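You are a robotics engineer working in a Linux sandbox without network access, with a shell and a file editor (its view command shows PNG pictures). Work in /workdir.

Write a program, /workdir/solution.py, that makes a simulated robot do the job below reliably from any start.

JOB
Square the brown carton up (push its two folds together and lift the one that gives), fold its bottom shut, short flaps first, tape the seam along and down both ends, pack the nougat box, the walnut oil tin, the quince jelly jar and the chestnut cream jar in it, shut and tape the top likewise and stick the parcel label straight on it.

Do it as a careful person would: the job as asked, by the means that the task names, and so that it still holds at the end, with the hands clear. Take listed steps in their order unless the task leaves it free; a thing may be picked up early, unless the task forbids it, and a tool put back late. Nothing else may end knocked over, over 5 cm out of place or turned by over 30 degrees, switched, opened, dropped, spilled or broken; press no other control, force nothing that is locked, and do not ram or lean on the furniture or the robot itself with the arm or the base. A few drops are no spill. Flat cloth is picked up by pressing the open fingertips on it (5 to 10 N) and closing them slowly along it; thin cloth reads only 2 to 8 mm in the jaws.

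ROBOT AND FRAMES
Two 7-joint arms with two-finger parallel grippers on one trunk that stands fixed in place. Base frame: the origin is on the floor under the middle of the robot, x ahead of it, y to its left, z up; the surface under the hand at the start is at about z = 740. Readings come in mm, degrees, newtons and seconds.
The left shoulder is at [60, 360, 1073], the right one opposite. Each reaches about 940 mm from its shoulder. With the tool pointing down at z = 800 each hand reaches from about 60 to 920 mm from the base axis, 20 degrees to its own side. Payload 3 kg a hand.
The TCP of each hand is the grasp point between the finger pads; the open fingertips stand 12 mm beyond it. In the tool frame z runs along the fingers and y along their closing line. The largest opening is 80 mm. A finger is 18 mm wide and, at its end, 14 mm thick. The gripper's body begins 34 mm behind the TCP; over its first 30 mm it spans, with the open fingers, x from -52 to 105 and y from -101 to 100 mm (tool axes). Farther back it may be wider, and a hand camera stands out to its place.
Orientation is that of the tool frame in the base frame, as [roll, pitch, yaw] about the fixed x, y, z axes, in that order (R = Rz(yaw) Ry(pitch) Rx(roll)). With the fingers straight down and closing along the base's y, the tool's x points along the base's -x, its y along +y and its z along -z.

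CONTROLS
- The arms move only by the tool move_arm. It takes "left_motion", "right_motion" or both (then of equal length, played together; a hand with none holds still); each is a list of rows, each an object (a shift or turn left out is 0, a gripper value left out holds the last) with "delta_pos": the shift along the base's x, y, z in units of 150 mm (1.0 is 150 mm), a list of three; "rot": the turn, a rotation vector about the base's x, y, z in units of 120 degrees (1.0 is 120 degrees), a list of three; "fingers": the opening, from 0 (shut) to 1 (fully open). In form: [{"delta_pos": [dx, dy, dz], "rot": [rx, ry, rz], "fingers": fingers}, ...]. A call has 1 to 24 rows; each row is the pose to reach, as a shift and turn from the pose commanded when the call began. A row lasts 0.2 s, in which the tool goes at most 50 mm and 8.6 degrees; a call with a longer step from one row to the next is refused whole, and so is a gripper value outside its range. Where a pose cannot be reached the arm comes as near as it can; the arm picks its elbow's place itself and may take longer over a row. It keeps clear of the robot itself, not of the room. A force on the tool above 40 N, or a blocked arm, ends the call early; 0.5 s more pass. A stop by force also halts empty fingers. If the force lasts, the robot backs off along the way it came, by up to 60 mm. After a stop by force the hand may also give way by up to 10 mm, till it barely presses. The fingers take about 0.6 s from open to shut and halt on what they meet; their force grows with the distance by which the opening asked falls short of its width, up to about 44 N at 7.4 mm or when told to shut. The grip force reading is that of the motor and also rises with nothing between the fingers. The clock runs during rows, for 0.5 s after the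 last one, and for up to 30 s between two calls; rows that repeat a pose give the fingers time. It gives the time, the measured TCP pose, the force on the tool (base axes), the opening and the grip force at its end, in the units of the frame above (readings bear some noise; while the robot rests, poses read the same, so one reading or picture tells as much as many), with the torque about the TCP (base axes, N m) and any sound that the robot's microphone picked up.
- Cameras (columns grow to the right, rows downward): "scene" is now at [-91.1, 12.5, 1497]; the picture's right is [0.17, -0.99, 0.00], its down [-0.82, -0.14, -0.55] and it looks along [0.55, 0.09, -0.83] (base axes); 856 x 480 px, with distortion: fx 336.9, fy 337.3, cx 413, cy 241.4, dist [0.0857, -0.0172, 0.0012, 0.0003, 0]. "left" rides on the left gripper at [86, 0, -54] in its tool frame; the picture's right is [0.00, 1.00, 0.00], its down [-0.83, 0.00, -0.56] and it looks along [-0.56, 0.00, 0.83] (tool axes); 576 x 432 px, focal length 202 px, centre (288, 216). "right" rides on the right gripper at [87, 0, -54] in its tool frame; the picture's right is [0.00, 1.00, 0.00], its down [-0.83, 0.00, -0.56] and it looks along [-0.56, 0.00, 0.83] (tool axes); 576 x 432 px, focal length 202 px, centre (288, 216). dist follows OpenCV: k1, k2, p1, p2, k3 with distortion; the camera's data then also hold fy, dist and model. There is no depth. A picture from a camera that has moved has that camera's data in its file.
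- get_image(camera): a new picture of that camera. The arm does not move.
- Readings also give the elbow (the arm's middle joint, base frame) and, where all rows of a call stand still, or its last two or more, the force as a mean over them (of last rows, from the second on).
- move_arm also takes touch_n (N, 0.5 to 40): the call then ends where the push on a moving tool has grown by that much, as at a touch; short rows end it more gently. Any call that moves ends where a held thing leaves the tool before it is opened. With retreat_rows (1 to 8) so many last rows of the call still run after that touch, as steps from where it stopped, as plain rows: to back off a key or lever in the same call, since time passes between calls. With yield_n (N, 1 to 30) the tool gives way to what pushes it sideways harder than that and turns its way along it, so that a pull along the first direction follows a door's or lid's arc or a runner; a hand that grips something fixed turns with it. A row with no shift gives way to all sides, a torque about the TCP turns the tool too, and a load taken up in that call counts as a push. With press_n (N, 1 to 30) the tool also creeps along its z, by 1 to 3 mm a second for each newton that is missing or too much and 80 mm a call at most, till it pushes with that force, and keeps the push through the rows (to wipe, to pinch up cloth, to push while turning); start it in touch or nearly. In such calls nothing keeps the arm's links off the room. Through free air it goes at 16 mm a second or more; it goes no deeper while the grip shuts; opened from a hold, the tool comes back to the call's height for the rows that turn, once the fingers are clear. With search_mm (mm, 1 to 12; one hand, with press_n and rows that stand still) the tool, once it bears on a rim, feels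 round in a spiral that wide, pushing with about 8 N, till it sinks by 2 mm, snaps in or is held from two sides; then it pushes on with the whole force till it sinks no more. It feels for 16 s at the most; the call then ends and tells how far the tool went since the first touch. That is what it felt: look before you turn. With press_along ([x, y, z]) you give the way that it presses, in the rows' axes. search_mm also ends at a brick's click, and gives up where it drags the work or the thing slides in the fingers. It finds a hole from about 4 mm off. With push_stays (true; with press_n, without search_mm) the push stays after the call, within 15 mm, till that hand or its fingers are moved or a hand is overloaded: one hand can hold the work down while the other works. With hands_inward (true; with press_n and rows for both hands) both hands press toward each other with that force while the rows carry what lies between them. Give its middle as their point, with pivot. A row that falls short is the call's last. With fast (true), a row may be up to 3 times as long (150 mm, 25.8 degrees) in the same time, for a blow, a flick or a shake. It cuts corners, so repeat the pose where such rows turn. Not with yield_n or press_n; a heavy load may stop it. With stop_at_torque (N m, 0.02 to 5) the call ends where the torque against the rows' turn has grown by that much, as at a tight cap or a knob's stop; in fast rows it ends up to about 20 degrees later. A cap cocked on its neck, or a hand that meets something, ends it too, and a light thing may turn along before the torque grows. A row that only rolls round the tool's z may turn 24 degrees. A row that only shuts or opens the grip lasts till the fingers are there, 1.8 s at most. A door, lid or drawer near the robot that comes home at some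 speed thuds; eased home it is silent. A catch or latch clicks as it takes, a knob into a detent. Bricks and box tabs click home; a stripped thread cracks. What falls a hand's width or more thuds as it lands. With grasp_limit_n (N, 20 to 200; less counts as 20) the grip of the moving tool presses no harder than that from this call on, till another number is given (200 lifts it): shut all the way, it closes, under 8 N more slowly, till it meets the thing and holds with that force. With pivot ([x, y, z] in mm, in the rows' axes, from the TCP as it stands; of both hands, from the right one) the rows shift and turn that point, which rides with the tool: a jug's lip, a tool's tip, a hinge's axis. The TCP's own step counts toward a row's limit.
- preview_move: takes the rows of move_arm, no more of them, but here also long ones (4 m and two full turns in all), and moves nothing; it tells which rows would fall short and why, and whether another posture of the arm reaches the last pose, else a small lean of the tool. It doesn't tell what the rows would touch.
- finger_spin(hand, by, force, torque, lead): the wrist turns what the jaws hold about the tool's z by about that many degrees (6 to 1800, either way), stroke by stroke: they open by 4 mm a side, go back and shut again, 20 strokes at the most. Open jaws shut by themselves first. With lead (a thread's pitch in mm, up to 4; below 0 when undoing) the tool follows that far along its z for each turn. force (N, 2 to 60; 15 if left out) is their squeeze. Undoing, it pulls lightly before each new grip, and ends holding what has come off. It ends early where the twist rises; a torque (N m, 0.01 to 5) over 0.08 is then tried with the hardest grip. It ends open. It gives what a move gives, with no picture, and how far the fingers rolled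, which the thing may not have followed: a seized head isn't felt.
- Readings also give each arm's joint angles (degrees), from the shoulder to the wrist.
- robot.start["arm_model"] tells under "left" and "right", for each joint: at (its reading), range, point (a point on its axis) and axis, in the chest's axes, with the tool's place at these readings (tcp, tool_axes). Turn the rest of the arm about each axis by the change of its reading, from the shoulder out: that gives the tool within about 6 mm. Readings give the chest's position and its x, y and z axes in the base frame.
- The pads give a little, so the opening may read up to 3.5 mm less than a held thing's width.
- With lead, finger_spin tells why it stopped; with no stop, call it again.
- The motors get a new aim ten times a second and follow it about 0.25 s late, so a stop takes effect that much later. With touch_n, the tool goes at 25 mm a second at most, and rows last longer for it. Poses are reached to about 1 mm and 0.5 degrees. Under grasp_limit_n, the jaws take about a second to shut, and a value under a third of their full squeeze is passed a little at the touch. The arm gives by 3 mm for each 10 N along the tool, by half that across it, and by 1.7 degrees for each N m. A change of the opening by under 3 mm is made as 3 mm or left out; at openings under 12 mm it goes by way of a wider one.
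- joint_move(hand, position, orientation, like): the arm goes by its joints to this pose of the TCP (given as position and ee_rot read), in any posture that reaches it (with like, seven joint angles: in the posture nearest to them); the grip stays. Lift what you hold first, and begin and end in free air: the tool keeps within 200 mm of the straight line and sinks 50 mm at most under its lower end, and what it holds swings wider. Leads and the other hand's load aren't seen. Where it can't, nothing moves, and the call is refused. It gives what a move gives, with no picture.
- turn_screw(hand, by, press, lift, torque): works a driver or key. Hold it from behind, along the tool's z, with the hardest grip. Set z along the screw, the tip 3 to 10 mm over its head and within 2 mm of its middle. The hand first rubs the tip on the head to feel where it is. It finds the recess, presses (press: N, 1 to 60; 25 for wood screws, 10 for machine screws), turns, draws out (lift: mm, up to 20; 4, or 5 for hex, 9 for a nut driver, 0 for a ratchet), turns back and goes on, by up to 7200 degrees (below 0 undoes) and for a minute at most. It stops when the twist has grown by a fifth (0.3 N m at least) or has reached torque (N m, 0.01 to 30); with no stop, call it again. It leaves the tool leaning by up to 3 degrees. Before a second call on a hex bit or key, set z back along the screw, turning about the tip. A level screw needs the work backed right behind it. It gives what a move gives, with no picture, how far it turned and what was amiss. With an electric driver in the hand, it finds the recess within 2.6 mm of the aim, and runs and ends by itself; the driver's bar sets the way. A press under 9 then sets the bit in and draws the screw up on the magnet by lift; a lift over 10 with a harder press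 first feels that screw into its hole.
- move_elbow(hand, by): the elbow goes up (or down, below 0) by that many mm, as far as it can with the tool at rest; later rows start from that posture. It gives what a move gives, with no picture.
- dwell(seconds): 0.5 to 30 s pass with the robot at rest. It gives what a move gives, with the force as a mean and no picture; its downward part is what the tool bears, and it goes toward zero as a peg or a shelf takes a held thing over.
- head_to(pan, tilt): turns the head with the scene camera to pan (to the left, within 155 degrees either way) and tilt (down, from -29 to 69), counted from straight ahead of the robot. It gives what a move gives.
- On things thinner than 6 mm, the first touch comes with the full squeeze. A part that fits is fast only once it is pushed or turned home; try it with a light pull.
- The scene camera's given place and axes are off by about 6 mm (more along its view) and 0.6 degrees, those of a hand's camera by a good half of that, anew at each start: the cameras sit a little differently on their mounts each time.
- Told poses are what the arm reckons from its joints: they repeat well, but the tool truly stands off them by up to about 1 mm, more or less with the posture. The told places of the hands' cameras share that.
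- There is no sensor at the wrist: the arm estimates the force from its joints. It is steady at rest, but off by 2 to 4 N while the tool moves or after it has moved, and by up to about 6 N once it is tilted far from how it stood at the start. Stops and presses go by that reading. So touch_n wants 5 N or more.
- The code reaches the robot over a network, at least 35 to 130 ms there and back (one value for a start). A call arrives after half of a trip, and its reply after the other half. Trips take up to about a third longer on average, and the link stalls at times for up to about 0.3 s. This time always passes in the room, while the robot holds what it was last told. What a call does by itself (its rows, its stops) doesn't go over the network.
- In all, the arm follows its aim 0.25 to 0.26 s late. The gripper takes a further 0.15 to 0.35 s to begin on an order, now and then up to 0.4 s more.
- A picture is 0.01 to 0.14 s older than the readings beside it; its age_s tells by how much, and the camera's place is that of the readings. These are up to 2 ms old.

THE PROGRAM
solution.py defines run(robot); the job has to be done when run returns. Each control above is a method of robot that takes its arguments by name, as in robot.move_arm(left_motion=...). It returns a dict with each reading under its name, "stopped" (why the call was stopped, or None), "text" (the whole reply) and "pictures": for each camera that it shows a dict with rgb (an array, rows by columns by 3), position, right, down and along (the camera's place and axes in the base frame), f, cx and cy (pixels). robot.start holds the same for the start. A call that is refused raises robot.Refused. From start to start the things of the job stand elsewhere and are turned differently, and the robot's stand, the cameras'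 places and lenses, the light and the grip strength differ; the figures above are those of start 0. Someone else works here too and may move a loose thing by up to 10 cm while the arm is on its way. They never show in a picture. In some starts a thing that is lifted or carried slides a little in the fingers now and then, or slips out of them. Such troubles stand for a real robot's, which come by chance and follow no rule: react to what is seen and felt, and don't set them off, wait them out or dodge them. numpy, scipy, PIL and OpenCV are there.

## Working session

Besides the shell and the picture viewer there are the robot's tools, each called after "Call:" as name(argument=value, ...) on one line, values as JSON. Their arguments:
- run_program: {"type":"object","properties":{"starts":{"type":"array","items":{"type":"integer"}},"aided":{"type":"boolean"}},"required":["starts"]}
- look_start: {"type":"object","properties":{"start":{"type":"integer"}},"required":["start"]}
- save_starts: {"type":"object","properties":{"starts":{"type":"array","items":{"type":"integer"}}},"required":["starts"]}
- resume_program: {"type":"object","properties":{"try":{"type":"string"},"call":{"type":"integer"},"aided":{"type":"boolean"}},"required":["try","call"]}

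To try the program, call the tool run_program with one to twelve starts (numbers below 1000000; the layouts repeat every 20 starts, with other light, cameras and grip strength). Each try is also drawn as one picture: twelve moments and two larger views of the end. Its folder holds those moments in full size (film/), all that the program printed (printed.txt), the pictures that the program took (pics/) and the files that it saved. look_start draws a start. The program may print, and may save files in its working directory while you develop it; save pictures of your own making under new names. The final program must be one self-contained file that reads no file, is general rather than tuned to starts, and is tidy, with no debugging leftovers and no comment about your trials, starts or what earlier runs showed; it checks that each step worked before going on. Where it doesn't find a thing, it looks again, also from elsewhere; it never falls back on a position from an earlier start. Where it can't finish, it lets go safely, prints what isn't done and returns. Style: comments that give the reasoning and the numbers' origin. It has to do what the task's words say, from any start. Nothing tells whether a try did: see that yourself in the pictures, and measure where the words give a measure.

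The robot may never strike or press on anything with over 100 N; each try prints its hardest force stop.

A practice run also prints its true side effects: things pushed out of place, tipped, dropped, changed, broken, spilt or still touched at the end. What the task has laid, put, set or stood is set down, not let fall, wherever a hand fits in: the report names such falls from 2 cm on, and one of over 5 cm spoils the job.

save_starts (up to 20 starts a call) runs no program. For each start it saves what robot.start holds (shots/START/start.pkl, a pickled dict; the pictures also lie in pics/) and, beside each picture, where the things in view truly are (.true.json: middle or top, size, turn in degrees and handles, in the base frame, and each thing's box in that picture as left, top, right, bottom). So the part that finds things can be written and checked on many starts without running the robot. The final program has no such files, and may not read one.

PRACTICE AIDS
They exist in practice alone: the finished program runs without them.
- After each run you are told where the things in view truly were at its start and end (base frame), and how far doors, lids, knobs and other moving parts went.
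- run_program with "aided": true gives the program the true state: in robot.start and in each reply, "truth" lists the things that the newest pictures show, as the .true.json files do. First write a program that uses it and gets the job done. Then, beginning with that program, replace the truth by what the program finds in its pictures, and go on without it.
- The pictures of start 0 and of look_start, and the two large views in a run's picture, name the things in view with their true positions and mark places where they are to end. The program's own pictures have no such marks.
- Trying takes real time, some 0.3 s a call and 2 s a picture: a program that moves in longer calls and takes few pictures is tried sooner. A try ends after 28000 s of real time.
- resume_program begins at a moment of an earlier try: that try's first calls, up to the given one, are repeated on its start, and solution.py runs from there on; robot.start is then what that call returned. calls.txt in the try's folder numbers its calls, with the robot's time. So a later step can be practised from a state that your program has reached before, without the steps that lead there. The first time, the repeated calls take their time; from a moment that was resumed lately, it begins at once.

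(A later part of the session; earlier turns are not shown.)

```bash
cd /workdir; sed -n 1,336p src/d_job.py
```

```text
# --------------------------------------------------------------------------------------------------------- job

# Grips on the tape gun, as the hand's pose in the gun's axes. All take the handle's front end, near the weight.
GUN_GRIPS = [(vec(-35, -17, 32), R) for R in (frame(-Z, -X), frame(-Z, X), turn(Y, -25) @ frame(-Z, X))]
WORK_GRIP = GUN_GRIPS[-1]
ROLLER = vec(141.5, -49.5, 29)                              # the middle of its roller, whose radius is 12
TAB = 46                                                    # the leaflet shows the tape half way down the end walls

# How each good is packed: its place (along u, v and up), the camera's side there, the hand's lean from that side,
# and how far from the middle and how deep the fingers take it. The hand (202 by 157 mm) only fits
# into the carton, or over its rim, in these ways. The short flaps make the floor 4 mm higher at the ends.
Packing = namedtuple('Packing', 'slot camera lean offset depth')
PACKING = {
    NOUGAT: Packing(vec(0, -30, 5), Y, 12, 22, 14),
    TIN: Packing(vec(0, 46.5, 5), Y, 15, 0, 32),
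    QUINCE: Packing(vec(-55, 0, 9), X, 0, 0, 12),
    CHESTNUT: Packing(vec(55, 0, 9), -X, 0, 0, 12),
}
# Opening and force. The thin box gives by 3 mm under the gentlest grip; the upturned gun has to swing in the fingers.
SQUEEZE = {(NOUGAT, 0): (41, 20), (GUN, 1): (0, 22)}
TABLE_TOP = Block((0, 0, TABLE / 2), (4000, 4000, TABLE))
CIRCLE = np.vstack([drum(0, 0, 140, [0]), drum(0, 0, 210, [120])])  # the room in which the carton and the fingers turn
FOOTING = drum(0, 0, 105, [0])                              # this much of it has to be table
TURNING_LIMIT = (103, -243), 305                            # in this circle, turning it folds the right elbow too far
STILL = np.zeros(3), np.eye(3)
EDGE = (-9, 0, 12)                                          # the fingertips' edge away from the camera


def swings(a, b):
    """Ways from one pose to another with the wrist turning either way round."""
    middle = between(a, b, 0.5)
    return [[a, middle, b], [a, (middle[0], turn(Z, 180) @ middle[1]), b]]


def on_gun(stand, grip):
    """The hand's pose for a grip on the gun that lies at a stand (foot, yaw)."""
    return compose((stand[0], turn(Z, stand[1])), grip)


def roll_of(gun):
    """The middle of the gun's tape roll."""
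    return gun.centre + gun.axes @ vec(37, 10, 0)


def taping_place(foot):
    """Where a carton is best taped: the nearer it is to the robot, the further left the right arm needs it."""
    return level(vec(foot[0], np.interp(foot[0], [380, 460], [-100, -170])))


def load_points(block, grip, opening=30):
    """The hand and what it holds, in tool axes."""
    return np.vstack([hand_points(opening), (block.points(30) - grip[0]) @ grip[1]])


class Job:
    def __init__(self, robot):
        self.rig = Rig(robot)
        self.eyes, self.things = Eyes(self.rig), self.rig.things
        self.carton = self.station = self.bench = self.gun_home = self.gun_stand = self.pick = None
        self.expected, self.attempt = [], 0
        self.released = {}                                  # where a good has just left the fingers
        self.gun_tries = iter(range(45))                    # for the whole job, so that a gun that is gone ends it

    # ------------------------------------------------------------------------------------------ ways of working

    def achieve(self, what, done, action, tries=3):
        """Acts on the carton and looks at it until it is as it should be."""
        for self.attempt in range(tries):
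            if done(self.carton):
                return
            self.expected = []                              # the action says how it may leave the carton
            note('ACT', what, action.__name__, '#%d' % self.rig.robot.n)
            try:
                action(self.carton)
            except Trouble as trouble:
                print(f'While trying to {what}: {trouble}')
                note('TROUBLE', what, trouble)
                self.expected *= not isinstance(trouble, Cramped)
                self.back_off()
            self.carton = self.eyes.carton(*self.expected, self.carton)
            if GUN in self.eyes.lost or not self.gun_at(self.gun_stand, 50):
                with suppress(Trouble):
                    self.move_gun([self.gun_stand])
                self.carton = self.eyes.carton(self.carton)
            tr(self.rig)
        if not done(self.carton):
            raise Trouble(f'could not {what}')

    def back_off(self):
        """Lets go and draws the hands back along their fingers, then up and aside."""
        rig = self.rig
        for hand in HANDS:
            if rig.aim[hand][0][2] < CLEAR - 5:
                with suppress(Trouble):
                    rig.grip(hand, min(80, rig.width(hand) + 12))
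                    rig.slide(hand, -40 * rig.aim[hand][1][:, 2], step=10)
        for way_out, hand in product((rig.rise, rig.park, rig.park), HANDS):      # one may wait for the other
            with suppress(Trouble):
                way_out(hand)

    def best(self, options, enough=10, least=0):
        """The first option (hand, ..., its way or both hands' ways) that is followed with ease, else the easiest."""
        eases = []
        for option in options:
            ways = option[-1] if isinstance(option[-1], dict) else {option[0]: option[-1]}
            eases.append((self.rig.ease(**ways), option))
            if eases[-1][0] >= enough:
                break
        ease, option = max(eases, key=lambda pair: pair[0], default=(0, None))
        note('  best', len(eases), round(ease))
        if ease <= least:
            raise Cramped('neither arm finds a way')
        return option

    def free_place(self, wish, cloud, footing, but=(), also=()):
        """The place near a wish at which a cloud of points is clear of all things and others are on the table.

        The arms' reach is wide but shallow, so it rather gives way sideways.
        """
        spots = Plan(level(wish), (300, 400), 10).points.reshape(-1, 3)
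        spots = spots[self.eyes.table.distance(spots[:, None] + footing).max(1) < 0]
        blocks = [thing for name, thing in self.things.items() if name not in but] + list(also)
        for spot in spots[np.argsort(np.linalg.norm((spots - level(wish)) * (3, 1, 0), axis=1))]:
            if all(block.distance(cloud + spot).min() > 8 for block in blocks):
                return spot
        return None

    def take(self, name, choose):
        """Grips a thing. choose gives (hand, opening, way) for it; the way begins with the grip."""
        rig, eyes = self.rig, self.eyes

        def seen_from(hand, pose):
            """There is a way to take a good in any stance, but each stance of the gun has its own remedy."""
            rig.move(**{hand: pose})
            return (eyes.spot(name, [eyes.view(hand)], self.things[name].foot)
                    and (name in GOODS or self.things[name].stance == stance))

        for _ in range(4):
            before, stance = self.things[name], self.things[name].stance
            hand, opening, way = choose(before)
            over = shifted(way[0], Z * 70 + (before.foot - level(way[0][0])) * (stance > 0))
            rig.prepare(fingers=opening, but=name, **{hand: [over] + way})
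            if not any(seen_from(hand, shifted(over, Z * up)) for up in ((130, 60) if stance else (0, 130))):
                break
            thing = self.things[name]                       # someone may have moved it meanwhile
            twist = wrap(thing.yaw - before.yaw, 360 if name == GUN or stance else 180)
            twist *= len(STANCES[name][stance].yaws) > 1    # an upright jar is the same all round
            if thing.stance == stance and max(distance(thing.foot, before.foot), abs(twist)) < (15 if stance else 7):
                self.pick = thing.foot + turn(Z, twist) @ (way[0][0] - before.foot), turn(Z, twist) @ way[0][1]
                rig.move(step=15, wary=True, **{hand: [shifted(self.pick, Z * 50), self.pick]})
                width = rig.grip(hand, *SQUEEZE.get((name, stance), (0, 200)))
                if not 15 < width < opening - 3 or rig.squeeze(hand) < 5:
                    break
                note('  took', name, rig.width(hand), rig.squeeze(hand), rig.force(hand).round())
                return hand, opening, [self.pick] + way[1:]
        eyes.lost.add(name)
        raise Trouble(f'the {name} is not where it seemed to be')

    def look_again(self, name, hand, pose):
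        """Makes sure from close by that a thing has not been moved or misjudged."""
        before = self.things[name]
        self.rig.move(**{hand: pose})
        self.eyes.spot(name, [self.eyes.view(hand)], before.foot)
        if distance(self.things[name].foot, before.foot) > 12 or self.things[name].stance != before.stance:
            raise Trouble(f'the {name} is not as it seemed')

    def grips(self, name, thing, packing, camera=-X):
        """Grips on a good, as (opening, pose): first those with the most room and the camera on the given side."""
        size, found = 2 * KINDS[name].body.half, []
        angles = {NOUGAT: (0, 180), TIN: (0, 180, 90, 270)}.get(name, range(0, 360, 30))
        for angle in () if thing.stance else angles:
            along = heading(thing.yaw + angle)
            pose = (thing.foot + along * packing.offset + Z * (size[2] - packing.depth + 12),
                    leaning(along, -along, packing.lean))
            for slack in (22, 12):
                opening = size[int(angle % 180 == 0)] + slack
                room = self.rig.room([shifted(pose, Z * 200), pose], hand_points(opening), name, [self.carton.block()])
                if room > 2:
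                    edgewise = name == TIN and angle % 180 > 0
                    found.append((min(room, 8) + slack / 2 + 2 * along @ camera - 6 * edgewise, opening, pose))
                    break
        return [grip[1:] for grip in sorted(found, key=lambda grip: -grip[0])]

    def carry(self, name, choose):
        """Takes a good along a way whose last poses lead straight down to its place, and lets go there."""
        rig = self.rig
        hand, _, way = self.take(name, choose)
        width, thing = rig.width(hand), self.things[name]

        def check_hold():
            if abs(rig.width(hand) - width) > 4 or rig.squeeze(hand) < 5:
                self.things[name] = self.released[name] = KINDS[name].body.put(rig.aim[hand][0], thing.yaw)
                self.eyes.lost.add(name)
                raise Trouble(f'the {name} has slipped from the fingers')

        try:
            rig.move(step=10, **{hand: at_height(way[0], min(way[0][0][2] + 40, way[1][0][2]))})
            rig.move(step=30, **{hand: way[1:-2]})
            rig.move(step=10, **{hand: way[-2]})
            rig.move(step=4, **{hand: way[-1]})
        except Trouble:                                     # if it is still in the hand, it goes back to where it stood
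            check_hold()
            here = rig.aim[hand][0]
            detours = [distance(a, here) + distance(here, b) - distance(a, b) for (a, _), (b, _) in zip(way, way[1:])]
            rig.move(step=25, **{hand: way[max(np.argmin(detours), 1):0:-1]})
            rig.move(step=8, **{hand: way[0]})
            raise
        note('  carried', name, rig.force(hand).round(), KNOWN.get(name, {}).get('foot_top_z'))
        check_hold()
        centre, axes = compose(compose(way[-1], inverse(way[0])), (thing.centre, thing.axes))
        self.things[name] = self.released[name] = KINDS[name].body.put(centre, bearing(axes[:, 0]))
        self.eyes.lost.discard(name)
        rig.grip(hand, width + 14)
        rig.move(step=15, **{hand: [way[-2], shifted(way[-2], Z * 60)]})

    # ------------------------------------------------------------------------------------------------ making room

    def survey(self):
        """Finds everything and takes the gun out of the way."""
        self.carton = self.eyes.survey()
        self.gun_home = self.things[GUN]
        self.choose_station()
        self.gun_stand = self.move_gun(self.gun_stands()[:4])

    def choose_station(self):
        """The place where the carton is worked on has room for it lying flat and for the hands at their widest."""
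        flat, lying = Carton(-Y * HALF_SHORT, -90, lying=True, skew=2), Carton((0, 0), -90, lying=True, shut_below=True)
        poses = self.rolling_way(lying, lying.but(lying=False), 'left', 45)[::2]
        poses += self.rolling_way(Carton((0, 0), -90, lying=False), lying, 'left', 45)[::2]
        poses += [self.left_stop(flat, a, -15) for a in (2, 60, 75, 92)]
        shape = np.vstack([hand_points(80, 30), drum(0, 0, 55, (-130, -200))])            # with the wrist
        hands = np.vstack([shape @ R.T + p - Z * TABLE for p, R in poses])
        cloud = np.vstack([flat.block().points(25) - Z * TABLE, hands + Y * 8, CIRCLE])
        self.station = self.free_place(vec(500, -180), cloud, FOOTING, but=[GUN])
        if self.station is None or self.station[1] < -290:  # so far right, the left arm would be at full stretch
            self.station = self.free_place(vec(500, -180), cloud, FOOTING, but=[GUN, *GOODS])
        if self.station is None:
            raise Trouble('there is no room on the table')
        note('station', self.station, 'table', self.eyes.table.foot)
        self.bench = cloud + self.station
        self.make_room(self.bench)

    def make_room(self, cloud):
        """Moves goods away from a cloud of points, to where they hinder neither the folding nor the taping."""
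        keep_free = np.vstack([cloud, self.bench, CIRCLE + taping_place(self.station)])
        for name in GOODS * 2:
            if name in self.things and self.things[name].distance(cloud).min() < 5:
                with suppress(Trouble):
                    self.set_aside(name, self.things[name].foot, keep_free)
                self.back_off()
                self.eyes.find(name, self.eyes.overview(self.things[name].foot, 200))

    def set_aside(self, name, wish, keep_free):
        """Moves a good or, if it is hemmed in, a neighbour of it."""
        foot = self.things[name].foot
        around = np.vstack([keep_free, Block(foot, (170, 170, 20)).points(25)])
        gaps = {good: distance(self.things[good].foot, foot) for good in GOODS if good in self.things}
        for good in sorted((good for good in gaps if gaps[good] < 200), key=gaps.get):
            with suppress(Cramped):
                return self.move_good(good, *((wish, keep_free) if good == name else (self.things[good].foot, around)))
        raise Cramped(f'the {name} is hemmed in')

    def move_good(self, name, wish, keep_free):
        """Moves a good as near to a wish as it can stand clear of some points, with room round it for the hand."""
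        rig, body, carton = self.rig, KINDS[name].body, self.carton.block()
        upright = PACKING[name]._replace(lean=0, offset=0, depth=23 if name == TIN else 12)
        others = [thing for other, thing in self.things.items() if other != name] + [carton]

        def moves(thing):
            spots = Plan(level(wish), (300, 400), 20).points.reshape(-1, 3)
            for spot in spots[np.argsort(np.linalg.norm(spots - level(wish), axis=1))]:
                moved = body.put(spot, thing.yaw)
                if (self.eyes.table.distance(spot) < -60 and distance(spot, thing.foot) > 20 and spot[0] < 680
                        and abs(spot[1] - self.station[1]) > 200          # else the carton would come to hide it
                        and min(other.distance(moved.points(15)).min() for other in others) > 35
                        and moved.distance(keep_free).min() > 20
                        and all(self.grips(name, body.put(spot + 6 * heading(a), thing.yaw), PACKING[name])
                                for a in (0, 120, 240))):
                    yield spot - thing.foot

        def lifts(thing):
            top = thing.axes[:, 2]
            if thing.stance:    # a toppled good is stood up on the way; so high and leaning, the hand clears the table
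                grips = [(74, (level(thing.centre + top * 10, TABLE + 25.5), leaning(top * side, top, lean)))
                         for side, lean in ((-1, 50), (1, 30))]
                upturn = Rotation.align_vectors([Z], [top])[0].as_matrix()
                turns = [turn(Z, a) @ upturn for a in (0, 70, -70, 140, -140)]
            else:
                grips = self.grips(name, thing, upright)[:4] or self.grips(name, thing, upright._replace(lean=-35))
                turns = [np.eye(3)]
            for by, R, (opening, grip), hand in product(islice(moves(thing), 3), turns, grips, HANDS):
                end = compose((thing.foot + by + Z * body.half[2], R), shifted(grip, -thing.centre))
                low = not thing.stance and rig.room([grip, end], load_points(thing, grip), name, [carton]) > 5
                way = [shifted(between(grip, end, share), Z * (15 if low else 100)) for share in (0, 0.5, 1)]
                if rig.room([grip] + way + [end], hand_points(opening), name, [carton]) > 3:
                    yield hand, opening, [grip] + way + [shifted(end, Z * 14), end]

        rig.park(*HANDS)
        try:
            note('  aside', name)
            self.carry(name, lambda thing: self.best(lifts(thing)))
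        except Cramped:
            if name != NOUGAT:                              # a taller thing would topple
                raise
            thing = self.things[name]
            self.slide_away(name, thing.foot + Z * 2 * body.half[2], moves(thing), 6)

    def slide_away(self, name, top, moves, newtons):
        """Where there is no room for the fingers beside a thing, their tips press on its top and slide it away."""
        rig, thing, carton = self.rig, self.things[name], [self.carton.block()]
        holds = [leaning(heading(angle)) for angle in (180, 135, 225, 90, 270)]
        holds += [leaning(out, out, 40) for out in (self.carton.u, -self.carton.u, -self.carton.v)]  # off a wall

        def room(by):
            return rig.room([STILL, shifted(STILL, by)], thing.points(15), name, carton)

        def options():
            for by in moves:
                if room(by) > min(4, room(0 * by) - 1):
                    for R, hand in product(holds, HANDS):
                        way = [place(top + step, R, tip(R)) for step in (Z * 150, Z * 8, Z * 8 + by)]
                        if rig.room(way, hand_points(0), name, carton) > 3:
                            yield hand, by, way

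        hand, by, way = self.best(islice(options(), 30))
        note('  slide', by)
        rig.prepare(fingers=0, but=name, **{hand: way})
        self.look_again(name, hand, way[0])
        rig.move(step=15, wary=True, **{hand: way[1]})
        if rig.feel(hand, -Z, newtons, 21):
            rig.slide(hand, by, step=8)
            self.things[name] = STANCES[name][thing.stance].body.put(thing.foot + by, thing.yaw, thing.stance)
        rig.slide(hand, Z * 60, step=15)
        rig.rise(hand)
```

```bash
cd /workdir; NOT="181 172" Y=-220 H=190 python3 dev/check.py 118 end; cp v/a.png v/c118_end.png; NOT="181 172" Y=-220 H=190 python3 dev/check.py 118 pack; cp v/a.png v/c118_pack.png; NOT="181 172" Y=-220 H=190 python3 dev/check.py 118 bottom; cp v/a.png v/c118_bottom.png; cat dev/dry.py | head -80
```

```text
118_start160 SSSTTSSSSSSSSSSSSSSTTTTTTTSSSSSSTTTTTSSSSSSTTTTTTSTSTSTSTSTTTTTSSSSSSTTTTTSSSSSSTTSTSSSSS
118_start161 SSSTSSSSSSSSSSTSTSSSSSTTTTTTTSSSSSSTTTTTSSSSSSTTTTTTSTSTSTSTSTTTTSSSSSTSSSSSSTTTTTSSSSSSTTSTSSSSS
118_start171 SSSTSSSSSSSSSSSSSSTTTTTTTSSSSSSTTTTTSSSSSSTTTTTTSTSTSTSTTTTTTSSSSSSTTTTTSSSSSSTTSTSSSSS
118_start174 SSSTSSSSSSSSSSSSSSTTTTTTTSSSSSSTTTTTSSSSSSTTTTTTTSTSTSTSTSTSTTTTTTSSSSSSSSSSSSSSSSTTSSSSSSTTTTTSSSSSSTTSTSSSSS
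118_start176 SSSTSSSSSSSSSSSSSSTTTTTTTSSSSSSTTTTTSSSSSSTTTTTTSTSTSTSTSTTTTTSSSSSSSSSTTSSSSSSTTTTTSSSSSSTTSTSSSSS
118_start177 SSSTSSSSSSSSSSSSSSTTTTTTTSSSSSSSSSSSTTSSSSSSTTTTTSSSSSSSSSTTSSSSSSTTTTTTSTSTSTSTTTTTSSSSSSTTTTTSSSSSTTSSSSSSTTSTSSSSS
118_start178 SSSTTSSSSSSSSSSSSSSTTTTTTTSSSSSSTTTTTSSSSSSTTTTTTSTSTSTSTSTTTTTTSSSSSSTTTTTSSSSSSTTSTSSSSSSSSSSS
118_start179 SSSTTSSSSSSSSSSTSTSTSSTSSSTTTTTTTSSSSSSTTTTTSSSSSSTTTTTTSTSTSTSTSTSTTTTTSSSSSSTTTTTTSSSSSSTTSTSSSSS
118_start185 SSSTTTTSSSSSSSSSSTSSSSSTTTTTTTSSSSSSTTTTTSSSSSSTTTTTTTSTSTSTSTSTSTSTTTTTTSSSSSSTTTTTSSSSSSTTSTSTSSSSSSSSSSSS
118_start193 SSSTSSSSSSSSSSTSTSSSSSTTTTTTTSSSSSSTTTTTSSSSSSTTTTTTSTSTSTSTSTTTTTSSSSSSTTTTTSSSSSSTTSTSSSSS
118_start160 SSSTTSSSSSSSSSSSSSSTTTTTTTSSSSSSTTTTTSSSSSSTTTTTTSTSTSTSTSTTTTTSSSSSSTTTTTSSSSSSTTSTSSSSS
118_start161 SSSTSSSSSSSSSSTSTSSSSSTTTTTTTSSSSSSTTTTTSSSSSSTTTTTTSTSTSTSTSTTTTSSSSSTSSSSSSTTTTTSSSSSSTTSTSSSSS
118_start171 SSSTSSSSSSSSSSSSSSTTTTTTTSSSSSSTTTTTSSSSSSTTTTTTSTSTSTSTTTTTTSSSSSSTTTTTSSSSSSTTSTSSSSS
118_start174 SSSTSSSSSSSSSSSSSSTTTTTTTSSSSSSTTTTTSSSSSSTTTTTTTSTSTSTSTSTSTTTTTTSSSSSSSSSSSSSSSSTTSSSSSSTTTTTSSSSSSTTSTSSSSS
118_start176 SSSTSSSSSSSSSSSSSSTTTTTTTSSSSSSTTTTTSSSSSSTTTTTTSTSTSTSTSTTTTTSSSSSSSSSTTSSSSSSTTTTTSSSSSSTTSTSSSSS
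118_start177 SSSTSSSSSSSSSSSSSSTTTTTTTSSSSSSSSSSSTTSSSSSSTTTTTSSSSSSSSSTTSSSSSSTTTTTTSTSTSTSTTTTTSSSSSSTTTTTSSSSSTTSSSSSSTTSTSSSSS
118_start178 SSSTTSSSSSSSSSSSSSSTTTTTTTSSSSSSTTTTTSSSSSSTTTTTTSTSTSTSTSTTTTTTSSSSSSTTTTTSSSSSSTTSTSSSSSSSSSSS
118_start179 SSSTTSSSSSSSSSSTSTSTSSTSSSTTTTTTTSSSSSSTTTTTSSSSSSTTTTTTSTSTSTSTSTSTTTTTSSSSSSTTTTTTSSSSSSTTSTSSSSS
118_start185 SSSTTTTSSSSSSSSSSTSSSSSTTTTTTTSSSSSSTTTTTSSSSSSTTTTTTTSTSTSTSTSTSTSTTTTTTSSSSSSTTTTTSSSSSSTTSTSTSSSSSSSSSSSS
118_start193 SSSTSSSSSSSSSSTSTSSSSSTTTTTTTSSSSSSTTTTTSSSSSSTTTTTTSTSTSTSTSTTTTTSSSSSSTTTTTSSSSSSTTSTSSSSS
118_start160 SSSTTSSSSSSSSSSSSSSTTTTTTTSSSSSSTTTTTSSSSSSTTTTTTSTSTSTSTSTTTTTSSSSSSTTTTTSSSSSSTTSTSSSSS
118_start161 SSSTSSSSSSSSSSTSTSSSSSTTTTTTTSSSSSSTTTTTSSSSSSTTTTTTSTSTSTSTSTTTTSSSSSTSSSSSSTTTTTSSSSSSTTSTSSSSS
118_start171 SSSTSSSSSSSSSSSSSSTTTTTTTSSSSSSTTTTTSSSSSSTTTTTTSTSTSTSTTTTTTSSSSSSTTTTTSSSSSSTTSTSSSSS
118_start174 SSSTSSSSSSSSSSSSSSTTTTTTTSSSSSSTTTTTSSSSSSTTTTTTTSTSTSTSTSTSTTTTTTSSSSSSSSSSSSSSSSTTSSSSSSTTTTTSSSSSSTTSTSSSSS
118_start176 SSSTSSSSSSSSSSSSSSTTTTTTTSSSSSSTTTTTSSSSSSTTTTTTSTSTSTSTSTTTTTSSSSSSSSSTTSSSSSSTTTTTSSSSSSTTSTSSSSS
118_start177 SSSTSSSSSSSSSSSSSSTTTTTTTSSSSSSSSSSSTTSSSSSSTTTTTSSSSSSSSSTTSSSSSSTTTTTTSTSTSTSTTTTTSSSSSSTTTTTSSSSSTTSSSSSSTTSTSSSSS
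118_start178 SSSTTSSSSSSSSSSSSSSTTTTTTTSSSSSSTTTTTSSSSSSTTTTTTSTSTSTSTSTTTTTTSSSSSSTTTTTSSSSSSTTSTSSSSSSSSSSS
118_start179 SSSTTSSSSSSSSSSTSTSTSSTSSSTTTTTTTSSSSSSTTTTTSSSSSSTTTTTTSTSTSTSTSTSTTTTTSSSSSSTTTTTTSSSSSSTTSTSSSSS
118_start185 SSSTTTTSSSSSSSSSSTSSSSSTTTTTTTSSSSSSTTTTTSSSSSSTTTTTTTSTSTSTSTSTSTSTTTTTTSSSSSSTTTTTSSSSSSTTSTSTSSSSSSSSSSSS
118_start193 SSSTSSSSSSSSSSTSTSSSSSTTTTTTTSSSSSSTTTTTSSSSSSTTTTTTSTSTSTSTSTTTTTSSSSSSTTTTTSSSSSSTTSTSSSSS
"""kinematics-only stand-in for the robot: dry.py starts..."""
import sys,pickle,os,inspect,time
os.makedirs('/tmp/dry/%d'%os.getpid(),exist_ok=True); os.chdir('/tmp/dry/%d'%os.getpid())
exec(open('/workdir/solution.py').read())
LAY=pickle.load(open('/workdir/dev/layouts.pkl','rb')); OUT=[]; S={}
def caller():
    return next((f.function for f in inspect.stack(0) if (f.function in Job.__dict__ or f.function in('bend','go_on')) and f.function not in('take','best','carry','gun_mishaps')),'?')
def note(*a):
    if a[0]=='  plan':
        if len(a)<3 or a[2][0]<3: OUT.append('%s:%s %s'%(caller()+str(next(f.lineno for f in inspect.stack(0) if f.function==caller())),a[1][0],a[2][0] if len(a)>2 else 'NONE'))
    elif a[0]=='  stroke' and os.environ.get('WHY'): OUT.append(str(a[1:]))
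    elif a[0]=='  best' and a[2]<5: OUT.append('%s:best%d=%d'%(caller(),a[1],a[2]))
    elif a[0]=='  best' and caller() in('go_on','lay_label','tape','lay_strip'): OUT.append('%s %d:%d'%(caller()[:4],a[1],a[2]))
    elif a[0] in('  option','station','tape at','  aside','  slide','TROUBLE','GAVE UP','TROUBLE gun') or 'Trace' in str(a[0]) or 'Error' in str(a[0]): OUT.append(' '.join(str(x[:2].round()) if isinstance(x,np.ndarray) else str(x) for x in a[:3]))
print=lambda *a:None
def meet(s):
    S=[]
    for h in HANDS:
        P,ax,tool=(x[0] for x in s.arm[h].forward(s.q[h]))
        S.append(([(P[4]+ax[4]*8+ax[5]*6,122),(P[6]-tool[:,2]*16,69)],[(P[7]+tool@vec(23,k*132,-33),-11) for k in(-1,1)]+[(P[7]+tool@vec(90,0,-38),8)]))
    (W1,H1),(W2,H2)=S
    return min(distance(a[0],b[0])-a[1]-b[1] for A,B in((W1,W2),(W1,H2),(H1,W2)) for a in A for b in B)
class Dry:
    class Refused(Exception): pass
    def __init__(s,n):
        s.start=pickle.load(open(f'/workdir/shots/{n}/start.pkl','rb'))
        s.arm={h:Arm(s.start,h,{}) for h in HANDS}; s.q={h:np.radians([s.start[h+'_joint angles']]) for h in HANDS}
        s.cmd={h:(np.array(s.start[h+'_position']),Rotation.from_euler('xyz',s.start[h+'_ee_rot'],degrees=True).as_matrix()) for h in HANDS}
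        s.w={h:80 for h in HANDS}; s.hits={}; s.log=[]; s.swings=0
    def rep(s,text=''):
        r=dict(s.start,text=text,stopped=None)
        for h in HANDS:
            r[h+'_position']=list(s.cmd[h][0]); r[h+'_ee_rot']=list(Rotation.from_matrix(s.cmd[h][1]).as_euler('xyz',degrees=True)); r[h+'_joint angles']=list(np.degrees(s.q[h][0])); r[h+'_gripper_width']=s.w[h]; r[h+'_grasp_force']=20
        return r
    def move_arm(s,**kw):
        t=''
        first=dict(s.cmd)
        for i in range(24):
            for h,row in [(h,kw[h+'_motion'][i]) for h in HANDS if i<len(kw.get(h+'_motion',[]))]:
                p0,R0=first[h]
                s.cmd[h]=(p0+150*np.array(row.get('delta_pos',[0,0,0])),Rotation.from_rotvec(120*np.array(row.get('rot',[0,0,0.])),degrees=True).as_matrix()@R0)
                s.q[h],miss=s.arm[h].solve(s.q[h],s.cmd[h],4)
                if miss[0]>2: t='%s out of reach in %s %s'%(h,[(f.function,f.lineno) for f in inspect.stack(0)[3:6]],np.degrees(s.q[h][0]).round())
                if os.environ.get('TRACE') and caller() in os.environ['TRACE'].split(','): s.log.append('%s %s %s %s %.0f'%(caller(),h[0],s.cmd[h][0].round(),np.degrees(s.q[h][0]).round(),miss[0]))
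                if miss[0]>2 and s.log: sys.stdout.write('\n'.join(s.log[-int(os.environ.get('N',60))::3])+'\n'); os._exit(sys.stdout.flush() or 0)
                g=round(meet(s)); k=caller() if g<25 else 0
                if 0: s.hits['ARMS '+k]=min(s.hits.get('ARMS '+k,99),g)
                if 'fingers' in row:
                    s.w[h]=80*row['fingers'] or 22*any(f.function=='take' for f in inspect.stack(0))
                if s.cmd[h][0][2]<1100:
                    P=hand_points(s.w[h])@s.cmd[h][1].T+s.cmd[h][0]
                    if os.environ.get('EXT') and 'job' in S and S['job'].station is not None:
                        Q=(P-S['job'].station)[P[:,2]<825]
                        if len(Q): E=S.setdefault('ext',{}).setdefault(caller(),[999,-999,999,-999]); E[:]=min(E[0],Q[:,0].min()),max(E[1],Q[:,0].max()),min(E[2],Q[:,1].min()),max(E[3],Q[:,1].max())
                    for n,b in S['things'].items():
                        d=b.distance(P).min()
                        if d<2 and not(caller() in('stow','move_good','carry_gun','set_gun_down','lay_strip','draw_label','lay_label') and b.distance(s.cmd[h][0][None])[0]<80):
                            k=caller()+'/'+n[:4]; s.hits[k]=min(s.hits.get(k,9),round(d))
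        return s.rep(t)
    def joint_move(s,hand,position,orientation,like):
        if s.w[hand]==22: OUT.append('loaded swing in '+caller())
        s.cmd[hand]=(np.array(position),Rotation.from_euler('xyz',orientation,degrees=True).as_matrix()); s.q[hand]=np.radians([like]); return s.rep()
    def __getattr__(s,k): return lambda **kw:s.rep()
def survey(e):
    L=S['L']; e.table=Block((0,0,0),(720,1400,2000)).put(L['table'],0); S['things']=e.things
    L.setdefault(LEAFLET,(L['table']+X*140,-90))
    for n in KINDS: e.things[n]=KINDS[n].body.put(*L[n])
    e.things['oddments']=Block((250,-535,60),(110,170,120)).put(L['table'],0); e.rig.park(*HANDS); return Carton(*L['flat'],lying=True,skew=2)
def carton(e,*g):
    e.overview(g[0].foot); return g[0]
Eyes.survey=survey; Eyes.carton=carton; Eyes.view=lambda e,n:namedtuple("V","name")(n); Eyes.spot=lambda *a,**k:True; Eyes.find=lambda e,n,v:e.things[n]; Eyes.gun_in_hand=lambda e,*g:np.zeros(5)
Eyes.shows_inside=lambda e,c,n:c.but(shut_above=True).block().distance(e.things[n].centre)<0
Eyes.taped=lambda e,views,*a:S['tape'][-1] if views is e.views else len(views)>0 or OUT.append('no glance at tab')
def wrapm(name,after):
    f=getattr(Job,name)
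    def g(job,*a): r=f(job,*a); after(job,*a); return r
    g.__name__=name; setattr(Job,name,g)
wrapm('lay_strip',lambda j,c:S['tape'].update({1:1}))
wrapm('shift',lambda j,c,f,y:y<-180 and j.expected[0].yaw>c.yaw and S['tape'].update({1:S['tape'][-1],-1:S['tape'][1]}))
wrapm('tape',lambda j:S['tape'].update({1:0,-1:0}))
```

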